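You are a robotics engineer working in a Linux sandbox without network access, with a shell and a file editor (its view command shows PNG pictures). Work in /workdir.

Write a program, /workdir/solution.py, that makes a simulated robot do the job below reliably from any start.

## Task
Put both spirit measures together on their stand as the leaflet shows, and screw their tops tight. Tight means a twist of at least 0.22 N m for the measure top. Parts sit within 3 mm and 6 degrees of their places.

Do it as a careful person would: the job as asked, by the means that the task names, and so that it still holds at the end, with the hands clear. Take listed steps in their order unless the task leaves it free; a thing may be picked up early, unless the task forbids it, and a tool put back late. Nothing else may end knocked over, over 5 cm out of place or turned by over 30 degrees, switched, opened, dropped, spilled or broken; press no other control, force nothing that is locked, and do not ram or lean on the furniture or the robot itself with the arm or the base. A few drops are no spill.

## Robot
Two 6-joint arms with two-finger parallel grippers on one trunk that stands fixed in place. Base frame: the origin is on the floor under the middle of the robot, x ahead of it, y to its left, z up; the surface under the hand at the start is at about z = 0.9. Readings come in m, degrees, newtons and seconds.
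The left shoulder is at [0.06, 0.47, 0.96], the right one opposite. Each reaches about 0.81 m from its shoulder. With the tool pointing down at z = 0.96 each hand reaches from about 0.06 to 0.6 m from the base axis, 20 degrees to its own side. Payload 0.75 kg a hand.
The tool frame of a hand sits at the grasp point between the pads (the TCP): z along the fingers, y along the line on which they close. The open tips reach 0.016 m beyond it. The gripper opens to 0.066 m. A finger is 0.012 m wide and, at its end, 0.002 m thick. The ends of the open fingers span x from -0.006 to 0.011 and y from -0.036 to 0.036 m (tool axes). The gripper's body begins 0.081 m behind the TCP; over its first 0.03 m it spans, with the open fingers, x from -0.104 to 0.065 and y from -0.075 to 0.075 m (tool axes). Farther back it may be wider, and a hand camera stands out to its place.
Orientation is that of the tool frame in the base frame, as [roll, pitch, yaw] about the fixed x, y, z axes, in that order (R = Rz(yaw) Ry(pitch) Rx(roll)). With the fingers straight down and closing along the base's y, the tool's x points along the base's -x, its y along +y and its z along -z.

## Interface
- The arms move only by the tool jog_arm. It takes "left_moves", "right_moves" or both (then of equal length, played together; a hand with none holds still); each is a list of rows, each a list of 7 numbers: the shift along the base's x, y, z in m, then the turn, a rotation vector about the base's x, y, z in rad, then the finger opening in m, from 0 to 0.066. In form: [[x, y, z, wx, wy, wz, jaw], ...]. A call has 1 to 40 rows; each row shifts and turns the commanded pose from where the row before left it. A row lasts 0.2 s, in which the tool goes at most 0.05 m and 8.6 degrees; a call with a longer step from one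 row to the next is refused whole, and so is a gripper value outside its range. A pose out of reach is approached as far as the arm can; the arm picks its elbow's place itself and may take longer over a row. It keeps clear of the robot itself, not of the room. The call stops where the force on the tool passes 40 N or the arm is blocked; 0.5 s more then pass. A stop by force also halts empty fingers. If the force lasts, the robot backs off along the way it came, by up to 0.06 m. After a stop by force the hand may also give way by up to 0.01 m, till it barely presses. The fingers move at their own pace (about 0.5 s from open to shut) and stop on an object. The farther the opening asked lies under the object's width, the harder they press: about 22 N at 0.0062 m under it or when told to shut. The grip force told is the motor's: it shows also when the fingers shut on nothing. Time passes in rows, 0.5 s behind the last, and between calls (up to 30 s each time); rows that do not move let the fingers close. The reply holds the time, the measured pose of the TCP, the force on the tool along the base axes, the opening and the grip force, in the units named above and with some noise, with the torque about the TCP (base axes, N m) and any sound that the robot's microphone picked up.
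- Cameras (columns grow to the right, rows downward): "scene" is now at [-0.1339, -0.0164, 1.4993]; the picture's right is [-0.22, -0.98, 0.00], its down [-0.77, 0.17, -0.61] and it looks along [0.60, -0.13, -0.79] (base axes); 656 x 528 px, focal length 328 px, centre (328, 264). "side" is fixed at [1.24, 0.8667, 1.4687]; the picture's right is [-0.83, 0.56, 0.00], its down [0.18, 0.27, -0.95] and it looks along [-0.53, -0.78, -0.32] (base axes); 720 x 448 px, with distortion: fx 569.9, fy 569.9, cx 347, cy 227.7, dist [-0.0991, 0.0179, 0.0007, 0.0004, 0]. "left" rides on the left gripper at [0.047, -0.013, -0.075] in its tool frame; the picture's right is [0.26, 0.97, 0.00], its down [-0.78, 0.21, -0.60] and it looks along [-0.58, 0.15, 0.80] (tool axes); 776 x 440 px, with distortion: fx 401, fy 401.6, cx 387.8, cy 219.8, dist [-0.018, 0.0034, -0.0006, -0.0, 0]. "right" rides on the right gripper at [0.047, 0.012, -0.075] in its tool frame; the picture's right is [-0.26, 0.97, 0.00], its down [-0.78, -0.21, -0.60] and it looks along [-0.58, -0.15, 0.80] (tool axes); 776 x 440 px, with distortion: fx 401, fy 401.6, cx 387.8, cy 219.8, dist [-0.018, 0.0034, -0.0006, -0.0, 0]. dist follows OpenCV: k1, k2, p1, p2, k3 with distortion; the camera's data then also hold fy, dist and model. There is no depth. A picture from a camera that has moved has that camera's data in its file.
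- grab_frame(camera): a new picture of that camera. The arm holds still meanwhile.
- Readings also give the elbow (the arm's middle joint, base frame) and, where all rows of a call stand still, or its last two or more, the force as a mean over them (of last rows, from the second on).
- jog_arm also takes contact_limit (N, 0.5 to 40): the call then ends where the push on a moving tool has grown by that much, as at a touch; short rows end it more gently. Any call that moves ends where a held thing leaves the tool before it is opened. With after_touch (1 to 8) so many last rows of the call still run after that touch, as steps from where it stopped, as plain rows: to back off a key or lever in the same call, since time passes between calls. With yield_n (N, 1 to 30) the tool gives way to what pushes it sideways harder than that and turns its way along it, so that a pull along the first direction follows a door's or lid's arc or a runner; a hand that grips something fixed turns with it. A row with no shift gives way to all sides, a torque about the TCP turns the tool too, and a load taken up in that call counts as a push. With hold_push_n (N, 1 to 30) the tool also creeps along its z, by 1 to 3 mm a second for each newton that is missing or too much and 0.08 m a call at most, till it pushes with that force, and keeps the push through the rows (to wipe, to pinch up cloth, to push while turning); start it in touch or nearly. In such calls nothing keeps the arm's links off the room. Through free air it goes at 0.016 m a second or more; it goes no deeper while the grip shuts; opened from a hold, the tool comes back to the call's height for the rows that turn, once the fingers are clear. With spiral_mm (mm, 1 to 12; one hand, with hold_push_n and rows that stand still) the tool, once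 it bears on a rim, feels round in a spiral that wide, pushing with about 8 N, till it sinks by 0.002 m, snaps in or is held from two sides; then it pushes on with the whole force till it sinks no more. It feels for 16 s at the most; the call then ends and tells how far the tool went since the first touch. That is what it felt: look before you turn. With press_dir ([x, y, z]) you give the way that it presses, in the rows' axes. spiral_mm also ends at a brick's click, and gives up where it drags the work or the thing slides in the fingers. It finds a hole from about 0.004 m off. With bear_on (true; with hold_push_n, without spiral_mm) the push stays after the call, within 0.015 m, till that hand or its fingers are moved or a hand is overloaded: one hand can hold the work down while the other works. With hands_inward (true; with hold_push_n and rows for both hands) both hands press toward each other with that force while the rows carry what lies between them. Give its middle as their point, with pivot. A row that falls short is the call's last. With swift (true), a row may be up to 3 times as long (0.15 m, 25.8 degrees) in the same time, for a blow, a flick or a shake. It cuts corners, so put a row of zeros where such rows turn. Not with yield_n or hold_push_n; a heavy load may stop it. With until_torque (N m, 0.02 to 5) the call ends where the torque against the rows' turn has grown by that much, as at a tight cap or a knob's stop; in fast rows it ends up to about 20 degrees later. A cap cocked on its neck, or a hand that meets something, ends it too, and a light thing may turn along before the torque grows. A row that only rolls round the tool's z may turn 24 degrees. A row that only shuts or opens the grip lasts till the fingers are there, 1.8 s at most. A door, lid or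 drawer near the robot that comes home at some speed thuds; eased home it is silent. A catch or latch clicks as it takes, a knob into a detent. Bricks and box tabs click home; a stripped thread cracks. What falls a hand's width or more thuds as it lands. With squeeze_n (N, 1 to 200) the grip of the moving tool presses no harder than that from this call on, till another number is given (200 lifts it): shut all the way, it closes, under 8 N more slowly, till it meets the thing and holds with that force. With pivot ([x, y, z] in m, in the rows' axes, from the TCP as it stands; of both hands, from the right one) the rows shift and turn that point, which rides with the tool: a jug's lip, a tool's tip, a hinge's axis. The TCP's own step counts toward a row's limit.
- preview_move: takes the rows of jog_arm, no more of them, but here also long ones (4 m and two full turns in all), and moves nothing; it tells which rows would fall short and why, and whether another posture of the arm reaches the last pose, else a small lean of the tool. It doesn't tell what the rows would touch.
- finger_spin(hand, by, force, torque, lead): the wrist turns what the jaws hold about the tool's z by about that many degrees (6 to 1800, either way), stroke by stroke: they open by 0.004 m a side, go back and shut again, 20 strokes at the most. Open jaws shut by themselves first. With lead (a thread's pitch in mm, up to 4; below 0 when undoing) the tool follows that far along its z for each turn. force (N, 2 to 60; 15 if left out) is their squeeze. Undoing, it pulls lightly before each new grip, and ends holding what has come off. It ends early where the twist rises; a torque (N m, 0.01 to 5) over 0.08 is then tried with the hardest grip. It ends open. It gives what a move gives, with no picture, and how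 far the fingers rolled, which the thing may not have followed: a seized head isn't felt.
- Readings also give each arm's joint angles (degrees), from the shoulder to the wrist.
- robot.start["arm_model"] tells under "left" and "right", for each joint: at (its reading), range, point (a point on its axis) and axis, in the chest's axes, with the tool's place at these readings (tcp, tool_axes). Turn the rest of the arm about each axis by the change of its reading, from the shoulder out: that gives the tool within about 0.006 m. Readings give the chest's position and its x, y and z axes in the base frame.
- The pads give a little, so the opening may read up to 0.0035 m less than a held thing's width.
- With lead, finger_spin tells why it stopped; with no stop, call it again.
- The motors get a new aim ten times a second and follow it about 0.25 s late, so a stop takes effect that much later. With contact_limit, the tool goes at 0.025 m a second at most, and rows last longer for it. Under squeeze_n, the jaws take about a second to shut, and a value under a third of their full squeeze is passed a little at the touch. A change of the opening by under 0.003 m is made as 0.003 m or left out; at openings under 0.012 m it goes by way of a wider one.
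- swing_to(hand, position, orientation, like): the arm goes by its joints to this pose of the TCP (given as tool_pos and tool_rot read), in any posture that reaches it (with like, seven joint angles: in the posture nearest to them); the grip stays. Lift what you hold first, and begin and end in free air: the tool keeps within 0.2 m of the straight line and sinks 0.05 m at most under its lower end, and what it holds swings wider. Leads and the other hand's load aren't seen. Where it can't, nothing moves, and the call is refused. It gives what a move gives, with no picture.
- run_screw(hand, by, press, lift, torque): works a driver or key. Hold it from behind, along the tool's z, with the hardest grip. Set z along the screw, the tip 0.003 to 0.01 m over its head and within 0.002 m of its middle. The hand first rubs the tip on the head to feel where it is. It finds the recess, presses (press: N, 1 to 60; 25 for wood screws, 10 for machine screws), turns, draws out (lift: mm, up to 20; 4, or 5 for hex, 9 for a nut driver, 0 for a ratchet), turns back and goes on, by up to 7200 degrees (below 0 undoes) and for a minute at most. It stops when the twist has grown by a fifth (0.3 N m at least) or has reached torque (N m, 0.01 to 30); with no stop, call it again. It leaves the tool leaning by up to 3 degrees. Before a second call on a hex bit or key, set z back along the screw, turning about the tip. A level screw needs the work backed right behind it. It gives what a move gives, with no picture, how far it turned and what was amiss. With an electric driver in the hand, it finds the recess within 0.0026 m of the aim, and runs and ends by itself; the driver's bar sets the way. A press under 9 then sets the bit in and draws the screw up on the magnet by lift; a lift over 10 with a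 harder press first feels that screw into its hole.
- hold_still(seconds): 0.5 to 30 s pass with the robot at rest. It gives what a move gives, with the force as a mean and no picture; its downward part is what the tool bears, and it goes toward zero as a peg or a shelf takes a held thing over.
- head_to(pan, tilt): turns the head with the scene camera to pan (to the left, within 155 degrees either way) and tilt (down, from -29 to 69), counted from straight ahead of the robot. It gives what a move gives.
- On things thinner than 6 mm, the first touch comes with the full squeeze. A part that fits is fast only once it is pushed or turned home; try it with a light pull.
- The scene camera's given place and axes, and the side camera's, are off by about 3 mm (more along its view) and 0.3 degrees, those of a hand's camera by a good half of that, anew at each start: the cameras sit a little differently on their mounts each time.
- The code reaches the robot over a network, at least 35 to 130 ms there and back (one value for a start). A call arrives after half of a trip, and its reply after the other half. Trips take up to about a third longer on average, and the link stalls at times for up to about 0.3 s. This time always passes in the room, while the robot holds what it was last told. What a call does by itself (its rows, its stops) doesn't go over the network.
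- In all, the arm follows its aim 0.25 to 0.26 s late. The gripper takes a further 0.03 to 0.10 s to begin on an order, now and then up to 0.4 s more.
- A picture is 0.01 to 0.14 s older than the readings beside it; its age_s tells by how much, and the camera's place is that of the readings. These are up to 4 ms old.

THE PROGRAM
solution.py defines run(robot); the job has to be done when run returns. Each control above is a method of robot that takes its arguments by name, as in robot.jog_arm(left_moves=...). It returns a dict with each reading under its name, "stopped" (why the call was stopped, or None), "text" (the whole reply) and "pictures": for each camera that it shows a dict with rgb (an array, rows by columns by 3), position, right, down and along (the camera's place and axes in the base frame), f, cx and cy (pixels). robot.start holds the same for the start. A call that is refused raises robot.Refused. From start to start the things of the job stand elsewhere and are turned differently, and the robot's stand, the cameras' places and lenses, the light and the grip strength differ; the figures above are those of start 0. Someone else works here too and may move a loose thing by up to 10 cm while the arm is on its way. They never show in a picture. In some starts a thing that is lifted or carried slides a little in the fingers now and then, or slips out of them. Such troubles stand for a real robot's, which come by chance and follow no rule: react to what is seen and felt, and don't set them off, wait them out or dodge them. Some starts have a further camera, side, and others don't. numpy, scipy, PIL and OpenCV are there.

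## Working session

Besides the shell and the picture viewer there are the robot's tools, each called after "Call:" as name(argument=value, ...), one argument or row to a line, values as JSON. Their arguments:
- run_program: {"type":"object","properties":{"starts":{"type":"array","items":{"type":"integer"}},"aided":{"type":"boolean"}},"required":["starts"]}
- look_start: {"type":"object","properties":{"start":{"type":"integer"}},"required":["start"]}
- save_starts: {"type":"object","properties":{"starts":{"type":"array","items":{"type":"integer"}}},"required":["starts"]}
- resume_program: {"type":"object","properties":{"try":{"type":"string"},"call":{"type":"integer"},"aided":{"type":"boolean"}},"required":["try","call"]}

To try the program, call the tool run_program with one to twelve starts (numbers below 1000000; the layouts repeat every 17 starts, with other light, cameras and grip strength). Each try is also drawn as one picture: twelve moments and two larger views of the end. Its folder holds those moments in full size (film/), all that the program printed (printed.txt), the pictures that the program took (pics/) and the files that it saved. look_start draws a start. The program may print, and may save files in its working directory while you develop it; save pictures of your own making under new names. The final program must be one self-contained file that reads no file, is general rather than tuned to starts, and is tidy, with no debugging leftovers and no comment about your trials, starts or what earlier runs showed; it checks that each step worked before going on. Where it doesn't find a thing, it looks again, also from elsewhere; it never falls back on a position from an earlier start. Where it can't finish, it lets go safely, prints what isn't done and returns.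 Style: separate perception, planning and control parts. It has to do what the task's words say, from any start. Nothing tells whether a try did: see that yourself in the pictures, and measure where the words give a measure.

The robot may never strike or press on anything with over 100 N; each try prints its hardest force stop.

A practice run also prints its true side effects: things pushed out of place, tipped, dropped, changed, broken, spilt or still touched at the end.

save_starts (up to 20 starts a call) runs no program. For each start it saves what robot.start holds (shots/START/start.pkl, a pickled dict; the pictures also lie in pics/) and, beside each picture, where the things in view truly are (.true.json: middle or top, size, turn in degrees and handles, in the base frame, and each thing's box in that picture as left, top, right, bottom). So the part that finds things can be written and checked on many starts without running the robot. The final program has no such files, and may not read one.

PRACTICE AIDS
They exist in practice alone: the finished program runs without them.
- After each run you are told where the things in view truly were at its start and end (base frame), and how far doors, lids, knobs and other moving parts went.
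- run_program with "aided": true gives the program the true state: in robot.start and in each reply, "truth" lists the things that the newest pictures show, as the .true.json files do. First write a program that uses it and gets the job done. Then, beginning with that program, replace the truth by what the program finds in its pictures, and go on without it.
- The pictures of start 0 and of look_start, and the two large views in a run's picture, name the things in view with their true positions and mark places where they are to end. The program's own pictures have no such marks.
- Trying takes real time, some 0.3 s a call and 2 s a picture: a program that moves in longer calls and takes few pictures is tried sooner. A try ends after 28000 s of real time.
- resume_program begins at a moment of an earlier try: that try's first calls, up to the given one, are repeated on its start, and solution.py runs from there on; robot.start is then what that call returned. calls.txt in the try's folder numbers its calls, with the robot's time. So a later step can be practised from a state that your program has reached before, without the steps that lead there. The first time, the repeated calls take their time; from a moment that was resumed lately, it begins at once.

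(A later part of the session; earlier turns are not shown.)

```bash
cd /workdir; cat src/b_models.py src/f_arm.py
```

```text
# ======================================================================================
# Models of the gripper, the parts and the stand
# ======================================================================================

FULL_OPENING = 0.066
PAD = np.array([3, 0, 10]) * MM         # middle of the pads, in the tool's axes
TIPS = np.array([3, 0, 16]) * MM        # the same for the fingertips
LENS = np.array([47, 0, -75]) * MM      # about where the hand's camera is
FINGER_CORNERS = [(-1.7, 0, 16), (7.9, 0, 16), (-1.7, 2.7, 16), (7.9, 2.7, 16), (-33, 4, -81),
                  (28, 4, -81), (-33, 43, -81), (28, 43, -81)]
CARRIAGE_CORNERS = [(-15, 12, -38), (20, 12, -38), (-15, 90, -38), (20, 90, -38),
                    (-15, 2, -81), (30, 2, -81), (-15, 90, -81), (30, 90, -81)]
FINGER = {side: Hull(np.multiply(FINGER_CORNERS, (1, side, 1))) for side in (1, -1)}
CARRIAGE = {side: Hull(np.multiply(CARRIAGE_CORNERS, (1, side, 1))) for side in (1, -1)}
GRIPPER_BODY = [Box((-36, 40), (-75, 75), (-150, -81)), Box((-104, 0), (-45, 45), (-160, -104)),
                Box((30, 68), (-36, 36), (-120, -66)), Box((-45, 45), (-45, 45), (-245, -150))]
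FOREARM_RADIUS = 0.04


def fingers(opening):
    return [FINGER[side].moved(np.array([0, side * opening / 2, 0])) for side in (1, -1)]


def blinkers(opening):
    """All that blocks the view of a hand's own camera."""
    return fingers(opening) + [CARRIAGE[side].moved(np.array([0, side * opening / 2, 0]))
                               for side in (1, -1)]


class FingerTips:
    """The edges of the open fingers that stand out in the hand's own picture."""

    CORNERS = np.array([(-16.36, 4.03, -26.1), (-1.66, -0.17, 15.87), (7.91, -0.17, 15.87),
                        (7.91, 2.56, 15.87), (16.73, 20.2, -26.1)]) * MM

    def __init__(self, opening):
        sides = [(self.CORNERS + (0, opening / 2, 0)) * (1, side, 1) for side in (1, -1)]
        self.lines = [corners[[i, i + 1]] for corners in sides for i in (0, 1, 3)]

    def edges(self, eye, step):
        return along_lines(self.lines, step)

    def hides(self, points, eye):
        return np.zeros(len(points), bool)


@dataclass(eq=False)
class Kind:
    """A sort of part. Its frame is the middle of its underside, with z along its bore."""
    name: str
    shape: list
    grip: tuple                 # height and width at which it is gripped, in millimetres
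    colour: tuple               # log brightness, redness and yellowness against the table
    spread: tuple               # how much these vary
    contrast: float = 0.75      # share of its outline that shows as edges
    count: int = 2
    period: float = 0.0         # turn after which it looks the same again; 0 if it is round
    squash: float = 1.0         # share of its width that is left of it in a grip

    def squashed(self, opening):
        """Whether fingers with this opening have it pressed out of shape."""
        return self.squash < 1 and opening < 0.8 * self.width

    def __post_init__(self):
        self.skin = skin(self.shape, 4 * MM)
        self.height = self.skin[:, 2].max()
        self.radius = length(self.skin[:, :2]).max()
        self.width = self.grip[1] * MM
        self.girth = 2 * max(solid.radius for solid in self.shape if isinstance(solid, Tube))
        self.gripped = self.shape if self.squash == 1 else [Oval(self.shape[0], self.squash)]
        self.envelope = [Hull(self.skin * (1, self.squash, 1) / MM)]
        core = self.skin[length(self.skin[:, :2]) < (0.013 if self.period == np.pi else 0.033)]
        inward = (0.7, 0.7, 1) if self.height > 0.01 else 1
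        self.probes = core[np.linspace(0, len(core) - 1, 14).astype(int)] * inward


BLACK = (-1.33, 0.025, 0.055), (0.22, 0.025, 0.035)
GLASSY = (-0.26, -0.07, -0.042), (0.12, 0.018, 0.022)
BAR = Kind("push bar", [Tube(0, 12.5, 12, bore=7.3), RoundedBox((8, 42.5), (-3.6, 3.6), (1.5, 9.5)),
                        RoundedBox((-42.5, -8), (-3.6, 3.6), (1.5, 9.5))], (8, 24), *BLACK, period=np.pi)
SPRING = Kind("spring", [Tube(0, 18, 8.9, bore=7)], (9, 18), (-0.48, -0.01, -0.01), (0.14, 0.015, 0.014), 0.7)
BODY = Kind("valve body", [Tube(0, 8.5, 13.5, 21.1, 3.4), Tube(8.5, 14, 21.1, bore=3.4),
                           Tube(14, 23, 16.4, bore=3.4), Tube(23, 26, 16.4, 14.5, 3.4)], (22.5, 32.8), *BLACK)
RING = Kind("seal ring", [Tube(0, 5, 21.2, bore=17)], (4, 42.4), (-0.97, 0.85, 0.5), (0.2, 0.22, 0.16), 0.85,
            squash=0.5)
PLUNGER = Kind("plunger", [Tube(0, 4.5, 10.8, bore=3.4), Tube(4.5, 20, 6.9, bore=3.4)], (16, 13.8),
               (-0.32, 0.0, 0.022), (0.14, 0.015, 0.014), 0.8)
SHORT_CHAMBER = Kind("short chamber", [Tube(0, 42, 20.2, bore=16.7, clear=True)], (22, 40.4), *GLASSY, 0.55, 1)
TALL_CHAMBER = Kind("tall chamber", [Tube(0, 68, 20.2, bore=16.7, clear=True)], (30, 40.4), *GLASSY, 0.55, 1)
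TOP = Kind("measure top", [Tube(0, 13, 22.2), Tube(13, 35.6, 6.9)], (9.5, 44.4), *BLACK)
CORK = Kind("cork collar", [Tube(0, 21, 12.4, 10.1, 7.2)], (9, 24), (-0.78, 0.23, 0.41), (0.18, 0.05, 0.08), 0.85)
PARTS = [BAR, SPRING, BODY, RING, PLUNGER, SHORT_CHAMBER, TALL_CHAMBER, TOP, CORK]
UPRIGHT, ON_RAILS = pose(), pose((0, 0, 13 * MM))      # how parts rest; the rings are laid out on rails
RAILS = skin([Box((-14, 14), (-27, 27), (0, 13))], 4 * MM)
SLEEVE_TOP, SPIGOT_TOP = 52 * MM, 79 * MM
LEAD_IN = 12 * MM               # by how much a part clears a rod before it is lowered onto it


@dataclass(eq=False)
class Rod:
    name: str
    offset: float               # from the middle of the stand, along its length
    tip: float                  # height of its end above the table
    chamber: Kind

    def __post_init__(self):
        lid = 72 * MM + self.chamber.height
        self.seats = {BAR: 22 * MM, SPRING: 34.5 * MM, BODY: 53 * MM, RING: 67 * MM, PLUNGER: SPIGOT_TOP,
                      self.chamber: 72 * MM, TOP: lid, CORK: lid + 13 * MM}
        self.shape = moved([Tube(22, 52, 6.5), Tube(52, self.tip / MM - 0.3, 3)], self.at(0))

    def at(self, height):
        """A point on this rod, in the frame of the stand."""
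        return np.array([self.offset, 0, height])

    def rims(self, kind):
        """The heights of the edges on which a part can catch on its way down."""
        if kind in (BAR, SPRING):
            return [self.tip, SLEEVE_TOP]
        if kind in (RING, self.chamber):
            return [SPIGOT_TOP]
        return [self.summit(kind)]

    def mishaps(self, kind):
        """Frames, as seen from its seat, near which a part may lie that has not gone home."""
        lifts = sorted({min(max(rim - self.seats[kind], 0), 0.03) for rim in self.rims(kind)} | {6 * MM})
        angles = np.arange(0, kind.period, 30 * DEG) if kind.period else [0]
        frames = [pose((0, 0, lift), turn(2, angle)) for lift in lifts for angle in angles]
        hanging = pose((7 * MM, 0, 5 * MM), turn(1, 33 * DEG))
        return frames + [pose(rotation=turn(2, k * 45 * DEG)) @ hanging for k in range(8) if kind is RING]

    def summit(self, kind):
        """The height over which a part has to be lifted."""
        return self.seats[TOP] + TOP.height if kind is CORK else self.tip


SHORT_ROD = Rod("25 ml", -52 * MM, 126 * MM, SHORT_CHAMBER)
TALL_ROD = Rod("50 ml", 52 * MM, 152 * MM, TALL_CHAMBER)
RODS = [SHORT_ROD, TALL_ROD]
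STAND = Kind("measure stand", [Box((-94.8, 94.8), (-34.5, 34.5), (0, 21.8))] + SHORT_ROD.shape + TALL_ROD.shape,
             (38, 13), (-0.5, -0.03, -0.05), (0.6, 0.1, 0.1), count=1, period=2 * np.pi)
LEAFLET = [(kind, rod) for kind in PARTS for rod in RODS if kind in rod.seats]


# ======================================================================================
# Control
# ======================================================================================

class Setback(Exception):
    """Something did not go as planned; it is worth another try."""


class Bump(Setback):
    """A move was stopped."""


class Stuck(Exception):
    """The job cannot be finished."""


def sag_of(joints):
    """By how much the command leads the soft joints to hold the arm up."""
    upper, lower = np.sin(joints[1]), np.sin(joints[1] + joints[2])
    return -np.array([0, 0.016 * upper + 0.012 * lower, 0.006 * lower, 0, 0, 0])


class Arm:
    """Moves one arm through true poses, making up for the sag and the friction of its joints."""

    PLAY = np.array([3.0, 15.0, 6.0, 2.0, 3.0, 2.0]) * 1e-3    # command needed to start a joint

    def __init__(self, robot, rig, hand):
        self.robot, self.rig, self.hand = robot, rig, hand
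        self.reply = self.command = self.slack = self.parked = None
        self.opening = FULL_OPENING
        self.load = ()          # the kind of the part in the fingers, and its frame in the tool's axes
        self.accept(robot.start, restart=True)

    @property
    def joints(self):
        return inverse_kinematics(SHOULDER[self.hand], told_pose(self.reply, self.hand))

    @property
    def tool(self):
        return self.rig.true_tool(self.hand, self.joints)

    @property
    def part(self):
        """The frame of the part that it holds."""
        return self.tool @ self.load[1]

    @property
    def gap(self):
        return self.reply[self.hand + "_finger_gap"]

    @property
    def twist(self):
        """The torque with which the wrist rolls clockwise."""
        return -self.tool[:3, 2] @ self.reply[self.hand + "_torque"]

    @property
    def lead(self):
        """By how much the command is ahead of the hand."""
        return difference(told_pose(self.reply, self.hand), self.command)

    def accept(self, reply, restart=False):
        """Takes in a reply; after a stop the robot holds the pose that it has reached."""
        self.reply, self.parked = reply, False
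        if restart or reply["stopped"]:
            self.command = forward_kinematics(SHOULDER[self.hand], self.joints + sag_of(self.joints))
            self.slack = np.zeros(6)

    def jog(self, rows, **options):
        moves = [[*map(float, row), float(self.opening)] for row in rows]
        self.accept(self.robot.jog_arm(**{self.hand + "_moves": moves}, **options), "hold_push_n" in options)

    def follow(self, poses, rest=1, **options):
        """Goes through closely spaced poses."""
        shoulder, previous, rows = SHOULDER[self.hand], self.joints, []
        bias = inverse_kinematics(shoulder, self.command) - previous - sag_of(previous) - self.slack
        for joints in self.rig.joints_for(self.hand, np.array(poses)):
            self.slack = np.clip(self.slack + 12 * wrap(joints - previous), -self.PLAY, self.PLAY)
            command = forward_kinematics(shoulder, joints + sag_of(joints) + self.slack + bias)
            step = difference(self.command, command)
            count = int(max(length(step[:3]) / 0.048, length(step[3:]) / (8.4 * DEG))) + 1
            rows += [step / count] * count
            self.command, previous = command, joints
        rows += [np.zeros(6)] * rest
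        for first in range(0, len(rows), 40):
            self.jog(rows[first:first + 40], **options)
            if self.reply["stopped"]:
                raise Bump(self.reply["stopped"])

    def move(self, target, pace=0.02, rest=1, **options):
        """Goes along a straight line, by pace in each row."""
        self.follow(between(self.tool, target, pace)[1:], rest, **options)

    def settle(self, target, point, margin, tries=5):
        """Swings the wrist alone, which sticks least, until a point of the tool is over its place in the target."""
        for _ in range(tries):
            tool = self.tool
            wrist, nose = apply(tool, [(0, 0, -WRIST_TO_TCP), point])
            miss = (apply(target, point) - nose)[:2]
            if length(miss) < margin:
                break
            if length(miss) > 4 * MM:
                self.move(target, rest=2)
                continue
            swing = Rotation.from_rotvec(np.array([-miss[1], miss[0], 0]) / (nose - wrist)[2]).as_matrix()
            self.follow([pose(wrist + swing @ (tool[:3, 3] - wrist), swing @ tool[:3, :3])])

    def reach(self, target, point, margin, leeway=2 * MM):
        """Comes down to a pose in steps, since a long one tends to overshoot."""
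        self.move(raised(target, 6 * MM), 0.01, 2)
        self.settle(raised(target, 6 * MM), point, 2 * MM, 2)
        for _ in range(3):
            self.move(target, 0.003, 2)
            self.settle(target, point, margin)
            if abs(self.tool[2, 3] - target[2, 3]) < leeway:
                break

    def rise_to(self, target, pace=0.012):
        """Goes up to a pose, and again if the soft joints have left it short."""
        for _ in range(3):
            self.move(target, pace)
            if self.tool[2, 3] > target[2, 3] - 5 * MM:
                break

    def ease(self, lead):
        """Takes the command back to a lead that it had before, so that the hand stops pushing."""
        self.jog([(lead - self.lead) / 3] * 3)

    def set_fingers(self, opening, **options):
        self.opening = min(opening, FULL_OPENING)
        self.jog([np.zeros(6)] * 2, **options)

    def press(self, force, **options):
        """Creeps straight down until it pushes with a force."""
        self.jog([np.zeros(6)] * 2, hold_push_n=force, press_dir=[0, 0, -1], **options)

    def roll(self, angle, pace=8 * DEG, rest=2, **options):
        """Rolls the wrist clockwise by an angle; tells whether a torque has stopped it."""
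        angles = np.linspace(0, angle, int(abs(angle) / pace) + 2)[1:]
        try:
            self.follow(self.tool @ pose(np.zeros((len(angles), 3)), turn(2, angles)), rest, **options)
        except Bump:
            if "the torque grew" not in self.reply["stopped"]:
                raise
        return bool(self.reply["stopped"])

    def look(self):
        view = View(self.robot.grab_frame(camera=self.hand)["pictures"][self.hand], self.hand, self.gap)
        view.blockers.append((blinkers(self.gap), inverse(self.rig.camera_on_hand(self.hand))))
        return view
```

```bash
cd /workdir; cat src/c_vision.py; cat tools/harness.py
```

```text
# ======================================================================================
# Perception
# ======================================================================================

DIRECTIONS = 8


def log_colours(rgb):
    red, green, blue = np.moveaxis(np.log(rgb + np.float32(4)), -1, 0)
    return np.stack([(red + green + blue) / 3, red - green, (red + green) / 2 - blue], -1)


class Picture:
    """Pixels, and the maps that are made from them; only the newest maps are kept."""

    def __init__(self, rgb):
        self.rgb = rgb
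        self.size = np.array(rgb.shape[1::-1])

    @lru_cache(maxsize=1)
    def tones(self):
        return cv2.GaussianBlur(np.sqrt(self.rgb.astype(np.float32) + 4) * 16, (0, 0), 0.7)

    @lru_cache(maxsize=2)
    def responses(self, slack):
        """Per edge direction, how well the picture has such an edge within slack pixels."""
        smooth = cv2.GaussianBlur(self.tones(), (0, 0), 0.3 + 0.3 * slack)
        across, down = cv2.Sobel(smooth, -1, 1, 0) / 8, cv2.Sobel(smooth, -1, 0, 1) / 8
        slopes = [cv2.transform(cv2.pow(across * float(np.cos(a)) + down * float(np.sin(a)), 2),
                                np.full((1, 3), 1 / 3)) for a in np.arange(DIRECTIONS) * np.pi / DIRECTIONS]
        maps = np.empty((DIRECTIONS, *slopes[0].shape), np.float32)
        for k, slope in enumerate(slopes):
            match = np.clip(2 * slope / (slope + slopes[k - DIRECTIONS // 2] + 3.0) - 1, 0, 1)
            maps[k] = cv2.dilate(match, np.ones((2 * slack - 1,) * 2, np.uint8)) * 0.6 + match * 0.4
        return maps

    @lru_cache(maxsize=1)
    def tints(self):
        """Each pixel's log brightness, redness and yellowness against the table near it."""
        colours = log_colours(cv2.GaussianBlur(self.rgb.astype(np.float32), (0, 0), 1.3))
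        small = cv2.resize(colours, None, fx=1 / 8, fy=1 / 8, interpolation=cv2.INTER_AREA)
        table = np.median(small[small[..., 0] > np.percentile(small[..., 0], 65)], 0)
        plain = (small[..., 0] > table[0] - 0.5) & (length(small[..., 1:] - table[1:]) < 0.05)
        weight = plain[..., None] * np.ones(3, np.float32)
        near = cv2.GaussianBlur((small - table) * weight, (0, 0), 6)
        near /= cv2.GaussianBlur(weight, (0, 0), 6) + 0.02
        return colours - table - cv2.resize(near, tuple(map(int, self.size)))


class View:
    """One picture. Frames and points that are handed to it are in the camera's axes."""

    def __init__(self, picture, hand=None, opening=None):
        self.picture, self.hand, self.opening = Picture(picture["rgb"]), hand, opening
        axes = np.array([picture["right"], picture["down"], picture["along"]], float).T
        self.told = pose(picture["position"], Rotation.from_matrix(axes).as_matrix())
        self.focal = np.array([picture["f"], picture.get("fy", picture["f"])])
        self.centre = np.array([picture["cx"], picture["cy"]]) - 0.5
        self.distortion = np.array(picture.get("dist", np.zeros(5)), float)
        self.size = self.picture.size
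        self.blockers = []      # (shape, its frame): what may stand in front of other things

    def behind(self, shape, frame):
        other = copy.copy(self)
        other.blockers = self.blockers + [(shape, frame)]
        return other

    def unblocked(self):
        other = copy.copy(self)
        other.blockers = []
        return other

    def project(self, points):
        depth = np.maximum(points[..., 2], 0.005)
        x, y = np.clip(points[..., 0] / depth, -2, 2), np.clip(points[..., 1] / depth, -2, 2)
        square, (k1, k2, p1, p2, _) = x * x + y * y, self.distortion
        gain = 1 + square * (k1 + square * k2)
        bent = np.stack([x * gain + 2 * p1 * x * y + p2 * (square + 2 * x * x),
                         y * gain + 2 * p2 * x * y + p1 * (square + 2 * y * y)], -1)
        return bent * self.focal + self.centre

    def shows(self, points, margin=3):
        pixels = self.project(points)
        free = ((pixels > margin) & (pixels < self.size - 1 - margin)).all(1)
        for shape, frame in self.blockers:
            back = inverse(frame)
            free &= ~hidden(shape, apply(back, points), back[:3, 3])
        return free

    def outline(self, shape, frame, spacing=3.0):
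        """The visible edge points of a shape, their normals in the picture, and the share in view."""
        eye = inverse(frame)[:3, 3]
        step = spacing * max(frame[2, 3], 0.05) / self.focal[0]
        points, tangents = map(np.vstack, zip(*(solid.edges(eye, step) for solid in shape)))
        front = ~hidden(shape, points, eye)
        free = front & self.shows(apply(frame, points))
        points, tangents = points[free], tangents[free]
        along = self.project(apply(frame, points + 1e-4 * tangents)) - self.project(apply(frame, points))
        normals = along[:, ::-1] * (-1, 1) / (length(along)[:, None] + 1e-12)
        return points, normals, free.sum() / max(front.sum(), 1)

    def tones_at(self, pixels):
        return cv2.remap(self.picture.tones(), pixels.astype(np.float32), None, cv2.INTER_LINEAR,
                         borderMode=cv2.BORDER_REPLICATE)

    def tints_at(self, points):
        return self.picture.tints()[self.at(points)]

    def nearest_edges(self, pixels, normals, reach):
        """How far along each normal the likeliest edge lies, and how clear it is (0 to 1)."""
        offsets = np.arange(-reach - 1, reach + 1.01, 0.5)
        line = pixels[:, None] + offsets[:, None] * normals[:, None]
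        sideways = (normals[:, ::-1] * (1, -1))[:, None]
        profile = sum(self.tones_at(line + k * sideways) for k in (-1, 0, 1)) / 3
        slope = np.sqrt(((profile[:, 2:] - profile[:, :-2]) ** 2).mean(-1))
        before, here, after, offsets = slope[:, :-2], slope[:, 1:-1], slope[:, 2:], offsets[2:-2]
        peak = (here >= before) & (here >= after) & (here > 1.8)
        merit = peak * np.sqrt(np.minimum(here, 20)) * np.exp(-0.5 * (offsets / (0.6 * reach)) ** 2)
        best = np.arange(len(pixels)), merit.argmax(1)
        bend = np.minimum(before[best] - 2 * here[best] + after[best], -1e-6)
        found = merit[best] > 0
        return (found * (offsets[best[1]] + 0.25 * (before[best] - after[best]) / bend),
                found * np.minimum(here[best] / 8, 1))

    def at(self, points):
        """Row and column of the pixels that show the points."""
        column, row = np.moveaxis(np.clip(self.project(points) + 0.5, 0, self.size - 1).astype(int), -1, 0)
        return row, column

    def scores(self, shape, frame, steps, slack=2, count=90):
        """How well the outline of a shape meets edges, for each of many small nudges of it."""
        points, normals, share = self.outline(shape, frame)
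        if share < 0.2 or len(points) < 8:
            return np.zeros(len(steps))
        some = np.linspace(0, len(points) - 1, min(count, len(points))).astype(int)
        bins = np.round(np.arctan2(normals[some, 1], normals[some, 0]) * DIRECTIONS / np.pi).astype(int)
        arms = points[some] @ frame[:3, :3].T
        spins = np.stack([np.cross(axis, arms) for axis in np.eye(3)]).reshape(3, -1)
        seen = frame[:3, 3] + arms + steps[:, None, :3] + (steps[:, 3:] @ spins).reshape(len(steps), -1, 3)
        return self.picture.responses(slack)[(bins % DIRECTIONS, *self.at(seen))].mean(1)


@dataclass
class Fit:
    frame: np.ndarray           # of the thing, in the camera's axes
    evidence: np.ndarray        # six equations [A | b] that a nudge of this frame should meet
    support: float              # share of the visible outline that lies on edges
    share: float                # share of the outline that is in view


def fit_shape(view, shape, frame, doubt, reaches=(6, 4, 3, 2, 2), expected=None):
    """Draws the outline of a shape onto the edges of a picture.

    doubt is the covariance of the frame around the expected one (by default, the first guess).
    The outline may also swell or shrink a little, since no model has quite the true size.
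    """
    expected = frame if expected is None else expected
    for reach in reaches:
        points, normals, share = view.outline(shape, frame)
        if len(points) < 10:
            return Fit(frame, np.zeros((6, 7)), 0.0, share)
        seen = apply(frame, points)
        miss, clarity = view.nearest_edges(view.project(seen), normals, reach)
        slope = np.c_[normals, -(normals * seen[:, :2]).sum(1) / seen[:, 2]] * view.focal[0] / seen[:, 2:]
        spokes = seen - seen.mean(0)
        swell = (slope * spokes).sum(1) * 0.2 * MM / length(spokes).mean()
        slope = np.c_[swell, slope, np.cross(seen - frame[:3, 3], slope)]
        prior, pull = block_diag(1, np.linalg.inv(doubt)), np.r_[0, difference(frame, expected)]
        step, worth = np.zeros(7), min(1.0, 40 / len(points)) / 0.35 ** 2
        for _ in range(4):
            weight = worth * clarity / (1 + ((miss - slope @ step) / (0.3 * reach)) ** 2)
            step = np.linalg.solve(slope.T @ (slope * weight[:, None]) + prior,
                                   slope.T @ (weight * miss) + prior @ pull)
        frame = nudged(frame, step[1:])
    equations = np.c_[slope, miss - slope[:, 1:] @ step[1:]] * np.sqrt(weight)[:, None]
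    evidence = np.linalg.qr(np.vstack([np.eye(1, 8), equations]), mode="r")[1:7, 1:]
    on_edge = np.minimum(clarity * 2.5, 1) * np.exp(-0.5 * ((miss - slope @ step) / 0.9) ** 2)
    return Fit(frame, evidence, float(on_edge.mean()), share)


def locate(view, shape, frame, doubt, trials=3000, starts=3):
    """Finds a shape that is expected at a frame, trying many poses within the doubt first."""
    chance, root = np.random.default_rng(0), np.linalg.cholesky(doubt)
    blur = np.sqrt(doubt[0, 0] + doubt[1, 1]) * view.focal[0] / frame[2, 3]
    slack = int(np.clip(blur / 6, 2, 4))
    draws = chance.normal(size=(trials, 6)) * 1.3
    scores = np.concatenate([view.scores(shape, frame, some @ root.T, slack)
                             for some in np.array_split(draws, 1 + trials // 2000)])
    fits = []
    for draw in draws[np.argsort(-scores)[:starts]]:
        near = draw + chance.normal(size=(400, 6)) * np.geomspace(0.03, 0.4, 400)[:, None]
        best = near[view.scores(shape, frame, near @ root.T, slack).argmax()]
        fits.append(fit_shape(view, shape, nudged(frame, root @ best), doubt, (2 * slack, 4, 3, 2, 2), frame))
    return max(fits, key=lambda fit: fit.support * np.sqrt(fit.share))


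def doubt_of(frame, shift, tilt, spin=None):
    """A covariance for a nudge of a frame, from spreads along and about its own axes."""
    spreads = np.r_[np.broadcast_to(shift, 3), np.broadcast_to(tilt, 2), tilt if spin is None else spin]
    both = np.kron(np.eye(2), frame[:3, :3])
    return both @ np.diag(spreads ** 2) @ both.T


def tint_of(view, kind, frame):
    """The middling tint of the part of a thing that is in view, or None."""
    points = apply(frame, kind.skin[~hidden(kind.shape, kind.skin, inverse(frame)[:3, 3])])
    points = points[view.shows(points)]
    return np.median(view.tints_at(points), 0) if len(points) > 3 else None


def colour_match(view, thing, frame):
    """From 0 to 1: how well a thing on the table has its colour, against the table round it."""
    kind, angle = thing.kind, np.linspace(0, 2 * np.pi, 24, endpoint=False)
    around = np.vstack([np.c_[np.cos(angle) * r, np.sin(angle) * r, 0 * angle]
                        for r in kind.radius + np.array([0.012, 0.025, 0.04])])
    around = apply(frame @ inverse(thing.rest), around)
    own, around = tint_of(view, kind, frame), view.tints_at(around[view.shows(around)])
    if own is None or len(around) < 4:
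        return 0.0
    table = np.median(around[around[:, 0] >= np.median(around[:, 0])], 0)
    off = length((own - table - kind.colour) / kind.spread)
    return float(np.exp(-0.5 * max(off - 1.5, 0) ** 2))


def merit_of(view, thing, fit):
    """About 1 where such a thing truly is, by its outline and its colour."""
    return fit.support / thing.kind.contrast * colour_match(view, thing, fit.frame)


def likely_places(view, into, kind, rest, low, high):
    """Places on the table where the picture has the colour of a kind, grouped into small cells."""
    step, probes = 2.5 * MM if kind is not STAND else 5 * MM, apply(rest, kind.probes)
    places = np.stack(np.meshgrid(np.arange(low[0], high[0], step), np.arange(low[1], high[1], step),
                                  [TABLE]), -1).reshape(-1, 3)
    seen = apply(into, places + probes.mean(0))
    pixels, farthest = view.project(seen), 0.55 if view.hand else 1.3
    places = places[((pixels > 0) & (pixels < view.size)).all(1) & (length(seen) < farthest)]
    alike = length((view.tints_at(apply(into, places[:, None] + probes)) - kind.colour) / kind.spread) < 2.6
    places = places[alike.mean(1) > 0.3]
    places = places[view.shows(apply(into, places + probes.mean(0)))]
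    cells, members = np.unique(np.floor(places[:, :2] / 0.05), axis=0, return_inverse=True)
    return [places[members.ravel() == k] * (1, 1, 0) for k in range(len(cells))]


def search_table(view, camera, kind, rest, low, high, keep=5):
    """Looks for things of a kind within a rectangle of the table: (merit, thing), the best first."""
    into, guesses = inverse(camera), []
    oriented = Thing(kind, np.zeros(3), rest).oriented
    for places in likely_places(view, into, kind, rest, low, high):
        middle = places.mean(0)
        steps = np.c_[(places - middle) @ into[:3, :3].T, 0 * places]
        for yaw in np.arange(0, np.pi if kind.period else 2 * np.pi, 10 * DEG) if oriented else [0.0]:
            scores = view.scores(kind.shape, into @ on_table(middle + (0, 0, yaw)) @ rest, steps)
            guesses.append((scores.max(), Thing(kind, places[scores.argmax()] + (0, 0, yaw), rest)))
    finds = []
    for score, thing in sorted(guesses, key=lambda guess: -guess[0]):
        if score < 0.2 or len(finds) >= keep:
            break
        frame = into @ thing.frame
        if all(thing.distance(other.place) > 0.015 for _, other in finds) and colour_match(view, thing, frame) > 0.05:
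            doubt = doubt_of(into, (0.01, 0.01, 0.003), 0.7 * DEG, 10 * DEG if oriented else 0.01 * DEG)
            fit = fit_shape(view, kind.shape, frame, doubt, (4, 3, 2, 2))
            thing.place = place_of(camera @ fit.frame @ inverse(rest))
            finds.append((merit_of(view, thing, fit), thing))
    return sorted(finds, key=lambda find: -find[0])


"""Dev only: logging, overlays and checkpoints round the real program."""
import pickle,os,time,functools,traceback
import numpy as np,cv2,lib
from lib import *
from rec import Rec,say
np.set_printoptions(precision=1,suppress=True,linewidth=200)
def consts():
    C={('K',k.name):k for k in PARTS+[STAND]}|{('R',r.name):r for r in RODS}
    for k in PARTS:
        for i,r in enumerate(rests_of(k)): C['rest',k.name,i]=r
    return C
def save(obj,robot,name):
    ids={id(v):k for k,v in consts().items()};ids[id(robot)]=('robot',)
    class P(pickle.Pickler):
        def persistent_id(s,o): return ids.get(id(o))
    with open(name+'.ck','wb') as f: P(f).dump(obj)
def restore(path,robot):
    C=consts()
    class U(pickle.Unpickler):
        def persistent_load(s,k): return robot if k==('robot',) else C[k]
    return U(open(path,'rb')).load()
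def overlay(view,items,name=None,crop=None,zoom=1):
    im=cv2.resize(np.ascontiguousarray(view.picture.rgb[...,::-1]),None,fx=zoom,fy=zoom,interpolation=cv2.INTER_CUBIC)
    for shape,frame,col in items:
        p,n,s=view.outline(shape,frame,4.0)
        for u in view.project(apply(frame,p)): cv2.circle(im,tuple(int(v) for v in (u+.5)*zoom),0 if zoom<2 else 1,col,-1)
    if crop: im=im[crop[1]*zoom:crop[3]*zoom,crop[0]*zoom:crop[2]*zoom]
    if name: cv2.imwrite(name,im,[cv2.IMWRITE_JPEG_QUALITY,92])
    return im
G={};U=np.r_[[MM]*3,[DEG]*3]
def hook(cls,name,before=None,after=None):
    f=getattr(cls,name)
    @functools.wraps(f)
    def g(*a,**k):
        c=before(*a,**k) if before else None
        try: r=f(*a,**k)
        except (Setback,Stuck) as e:
            if not hasattr(e,'told'): e.told=1;log('!!',type(e).__name__,name,str(e)[:160])
            raise
        if after: after(r,c,*a,**k)
        return r
    setattr(cls,name,g)
def log(*a): r=G['robot'];say(f"{r.n:4d} {r.clock:5.0f}",*a)
def shot(v,items,tag): overlay(v,items,f"o{G['robot'].n:04d}_{tag}.jpg")
def truth(kind,p,rad=.05):
    return [(t['centre'],t['yaw'],t['tilt']) for t in G['robot'].last.get('truth',[]) if t['name']==kind.name and length(np.array(t['centre'][:2])-p[:2])<rad]
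def instrument():
    GREEN=(0,255,0);loc=lib.locate
    def locate(*a,**k): f=loc(*a,**k);G.setdefault('fits',[]).append(f);G['fits']=G['fits'][-4:];return f
    lib.locate=locate
    def ck(j,tag):
        if not j.loaded_arm(): save(j,G['robot'],f"c{G['robot'].n:04d}")
        log('==',tag)
    hook(Job,'mount',lambda j,k,r:k in j.bench.stacks[r] or ck(j,f'{k.name} {r.name}'))
    hook(Job,'bring_stand',lambda j:j.planner.within_reach(j.main,j.bench.stand.place,.003) or ck(j,'bring'))
    hook(Job,'survey',after=lambda r,c,j:log('survey',len(j.bench.loose),j.bench.stand.place*(1000,1000,1/DEG),f'cpu {time.process_time():.0f}'))
    hook(Bench,'discover',lambda b,*a:len(b.loose),lambda r,c,b,v,*a:log('  discover',len(v),[t.kind.name for t in b.loose[c:]] if len(b.loose)-c<4 else len(b.loose)-c,'doubt',[(t.kind.name,t.place[:2]*1000) for t in r[:3]]))
    hook(Job,'search',lambda j,k,*a:log('?? search',k.name),lambda r,c,j,k,*a:log('   found after',len(r),[(t.place*(1000,1000,1/DEG),t.rest[2,2:].round(3).tolist()) for t in j.bench.of_kind(k)]))
    hook(Job,'pick_up',lambda j,p:log('pick',p.thing.kind.name,p.hand,p.thing.place[:2]*1000,stance_of(p.hand,p.frame@p.grasp)[3:]/DEG),lambda r,c,j,p:None)
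    hook(Job,'set_down',after=lambda r,c,j,*a,**k:log('  down',j.bench.loose[-1].place[:2]*1000))
    hook(Job,'drag',lambda j,r,h,w,s:log('drag',h,r.name,s*1000) or j.bench.stand.place.copy(),lambda r,c,j,*a:log('  dragged',(j.bench.stand.place-c)*(1000,1000,1/DEG)))
    hook(Bench,'review',after=lambda r,c,b,v,p:r and (log('!! review: moved near',p[:2]*1000),shot(v,[(t.kind.shape,b.seen_from(v,t.frame),GREEN) for t in b.loose],'review')))
    hook(Arm,'accept',lambda a,r,restart=False:r.get('stopped') and not restart and 'torque grew' not in r['stopped'] and log('!! stop',r['stopped'][:100]))
    hook(Job,'put_on',lambda j,a,r:save(j,G['robot'],f"c{G['robot'].n:04d}p") if a.load[0] in (TOP,RING,CORK) else None)
    for n in ('advance','finish','look_at_load','shift_stand'): hook(Job,n)
    hook(Job,'tamp',lambda j,r,f:log('!! tamp'))
    hook(Job,'close_on',after=lambda r,c,j,a,k,t:r or log('!! close missed'))
    hook(Job,'draw_back',lambda j:log('  draw back'))
    def off(j,a):
        p=apply(inverse(j.bench.stand.frame),a.part[:3,3]);p[0]-=np.sign(p[0])*.052;return p/MM
    hook(Job,'pass_rim',lambda j,a,rim,d:off(j,a),lambda r,c,j,a,rim,d:log('  rim',f'{rim/MM:.0f}',c-(0,0,rim/MM),'->',off(j,a)-(0,0,rim/MM)))
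    hook(Job,'let_go',lambda j,a,r:log('  let go',off(j,a) if length(off(j,a)[:2])<20 else f'z {j.height_of(a)/MM:.1f}',f'gap {a.gap/MM:.1f}') if a.load else 0)
    def told(r,c,a,*x,**k):
        t=[l for l in a.reply['text'].split('\n') if not l.startswith(('left_','right_','chest','head','clock','right joints','left joints','stopped'))]
        log('  ~',f"{a.reply['clock']-c[0]:.0f}s dz {(a.tool[2,3]-c[1])/MM:.1f}",str(a.reply['stopped'])[:110],t)
    def topst(j,a,rod,tag): log('  '+tag,(a.tool[:3,3]-apply(j.bench.stand.frame,rod.at(rod.seats[TOP])))/MM,f'q6 {a.joints[5]/DEG:.0f} gap {a.gap/MM:.1f} tw {a.twist:.2f}')
    hook(Job,'grip_top',lambda j,a,rod,y:G.update(top=(j,a,rod)),lambda r,c,j,a,rod,y:topst(j,a,rod,'grip'))
    hook(Arm,'roll',after=lambda r,c,a,ang,*x,**k:topst(*G['top'],f' roll {ang/DEG:.0f} {"STOP"*r}'))
    hook(Arm,'reach',lambda *a:G['robot'].n,lambda r,c,a,t,p,*x:log('  reach',G['robot'].n-c,(apply(a.tool,p)-apply(t,p))/MM))
    for n in ('press',): hook(Arm,n,lambda a,*x,**k:(a.reply['clock'],a.tool[2,3]),told)
    def conf(r,c,b,v,t):
        L=lookalikes(t.kind);F=G['fits'][-1-len(L):];f=F[0];m=f.support/t.kind.contrast;log('  see',f'{m:.2f}',*[f'({o.support/k.contrast:.2f})' for o,k in zip(F[1:],L)],((b.rig.camera(v)@f.frame)[:3,3]-c[:3,3])/MM,'' if r else truth(t.kind,t.place,.15));shot(v,[(t.kind.shape,f.frame,GREEN)],'see')
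    hook(Bench,'confirm',lambda b,v,t:t.frame,conf)
    def held(r,c,b,v,k,h):
        if r is None: log('  held NONE');shot(v,[],'held');return
        log('  held',*[f'{f.support:.2f}' for f in G['fits'][-2:]],difference(np.eye(4),inverse(h)@r)/U,f'gap {v.opening/MM:.1f}');shot(v,[(k.shape if v.opening>.8*k.width else k.gripped,inverse(b.rig.camera_on_hand(v.hand))@r,GREEN)],'held')
    hook(Bench,'sight_held',after=held)
    def st(r,c,b,v,s,sp): log('  stand',f'{s/MM:.0f}mm sup {r.support:.2f} share {r.share:.2f} off {b.rods_moved(v,r)/MM:.1f}',f'yaw {wrap(heading(b.rig.camera(v)@r.frame)-b.stand.place[2])/DEG:.1f}');shot(v,[(b.assembly(),r.frame,(0,0,255))],'stand')
    hook(Bench,'fit_stand',after=st)
    def mo(r,c,b,v,k,rod,*a,**kw):
        log('  seat',f'{r[0]:.2f}',difference(np.eye(4),r[1])/U,truth(k,apply(b.stand.frame,rod.at(0)),.03));shot(b.behind_stand(v),[(k.shape,b.seen_from(v,b.stand.frame@pose(rod.at(rod.seats[k])))@r[1],GREEN)],'seat')
    hook(Bench,'sight_mounted',after=mo)
def main(robot,checkpoint=None,body=None,cap=None):
    robot=G['robot']=Rec(robot);instrument()
    if checkpoint:
        job=restore('/workdir/runs/'+checkpoint+'.ck',robot);job.__dict__.setdefault('put_over',None);job.__dict__.setdefault('tamped',False);job.__dict__.setdefault('vain_searches',0);robot.n=int(os.path.basename(checkpoint)[1:5])
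        Job.__init__=lambda j,r:j.__dict__.update(job.__dict__);Job.survey=lambda j:None
    if body: Job.work=body
    robot.cap=robot.n+(cap or (150 if checkpoint else 1300))
    try: lib.run(robot)
    except Exception: say(traceback.format_exc());print('CRASH')
    log('end',f'cpu {time.process_time():.0f}')
```

```bash
cd /workdir; for s in 162 163 165; do echo == $s; wc -l runs/041_start$s/log.txt; grep -n '!!\|??\|==' runs/041_start$s/log.txt | cut -c1-150 | head -100; done
```

```text
== 162
748 runs/041_start162/log.txt
5:  31    99 == push bar 25 ml
20:  66   158 == bring
53: 141   289 == push bar 50 ml
76: 190   373 == push bar 25 ml
79: 192   376 == push bar 50 ml
82: 194   379 == spring 25 ml
103: 232   451 !! Setback put_on the part could not be put on as it was held
120: 260   503 == spring 50 ml
143: 308   595 == valve body 25 ml
156: 330   632 == valve body 50 ml
169: 352   668 == seal ring 25 ml
182: 378   713 == seal ring 50 ml
195: 401   754 == plunger 25 ml
216: 445   837 == plunger 50 ml
238: 492   943 == short chamber 25 ml
259: 532  1020 == tall chamber 50 ml
272: 553  1055 == measure top 25 ml
310: 626  1251 == measure top 50 ml
364: 721  1460 !! Setback put_on the top does not come tight
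411: 803  1600 !! Setback advance the top does not come tight
457: 885  1738 !! Setback advance the top does not come tight
504: 965  1876 !! Setback advance the top does not come tight
549:1043  2007 !! Setback advance the top does not come tight
597:1134  2150 !! Setback advance the top does not come tight
643:1222  2292 !! Setback advance the top does not come tight
== 163
335 runs/041_start163/log.txt
4:  29    66 == push bar 25 ml
20:  54   151 == bring
45: 110   263 == push bar 50 ml
60: 137   313 == push bar 25 ml
65: 141   319 !! Setback advance the part is not on its seat
83: 173   388 == push bar 50 ml
86: 175   391 == spring 25 ml
101: 201   433 == spring 50 ml
104: 205   441 !! review: moved near [269.4 234.2]
105: 205   441 !! Setback pick_up something has been moved near the hand
129: 249   530 == valve body 25 ml
135: 262   552 !! stop stopped in row 5 (right hand): the held thing left the tool; the commanded pose is now the measured 
136: 262   552 !! Bump put_on stopped in row 5 (right hand): the held thing left the tool; the commanded pose is now the measured one
138: 267   558 ?? search valve body
201: 394   815 !! Setback search a valve body is not to be found
203: 396   818 ?? search valve body
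268: 528  1106 !! Setback search a valve body is not to be found
270: 530  1109 ?? search valve body
334: 660  1368 !! Stuck search a valve body is not to be found
== 165
329 runs/041_start165/log.txt
3:  29    59 ?? search push bar
9:  36   102 == push bar 25 ml
24:  62   146 == bring
35:  80   179 !! Setback pick_up the part is not where it was
37:  82   183 ?? search tall chamber
49: 110   258 == push bar 50 ml
64: 136   311 == push bar 25 ml
67: 138   314 == push bar 50 ml
70: 140   316 == spring 25 ml
93: 187   403 == spring 50 ml
117: 237   503 == valve body 25 ml
130: 258   538 == valve body 50 ml
143: 280   573 == seal ring 25 ml
156: 305   618 == seal ring 50 ml
169: 327   657 == plunger 25 ml
182: 348   694 == plunger 50 ml
203: 387   774 == short chamber 25 ml
224: 427   851 == tall chamber 50 ml
237: 454   900 == measure top 25 ml
269: 519  1050 == measure top 50 ml
303: 582  1198 == cork collar 25 ml
316: 605  1237 == cork collar 50 ml
```

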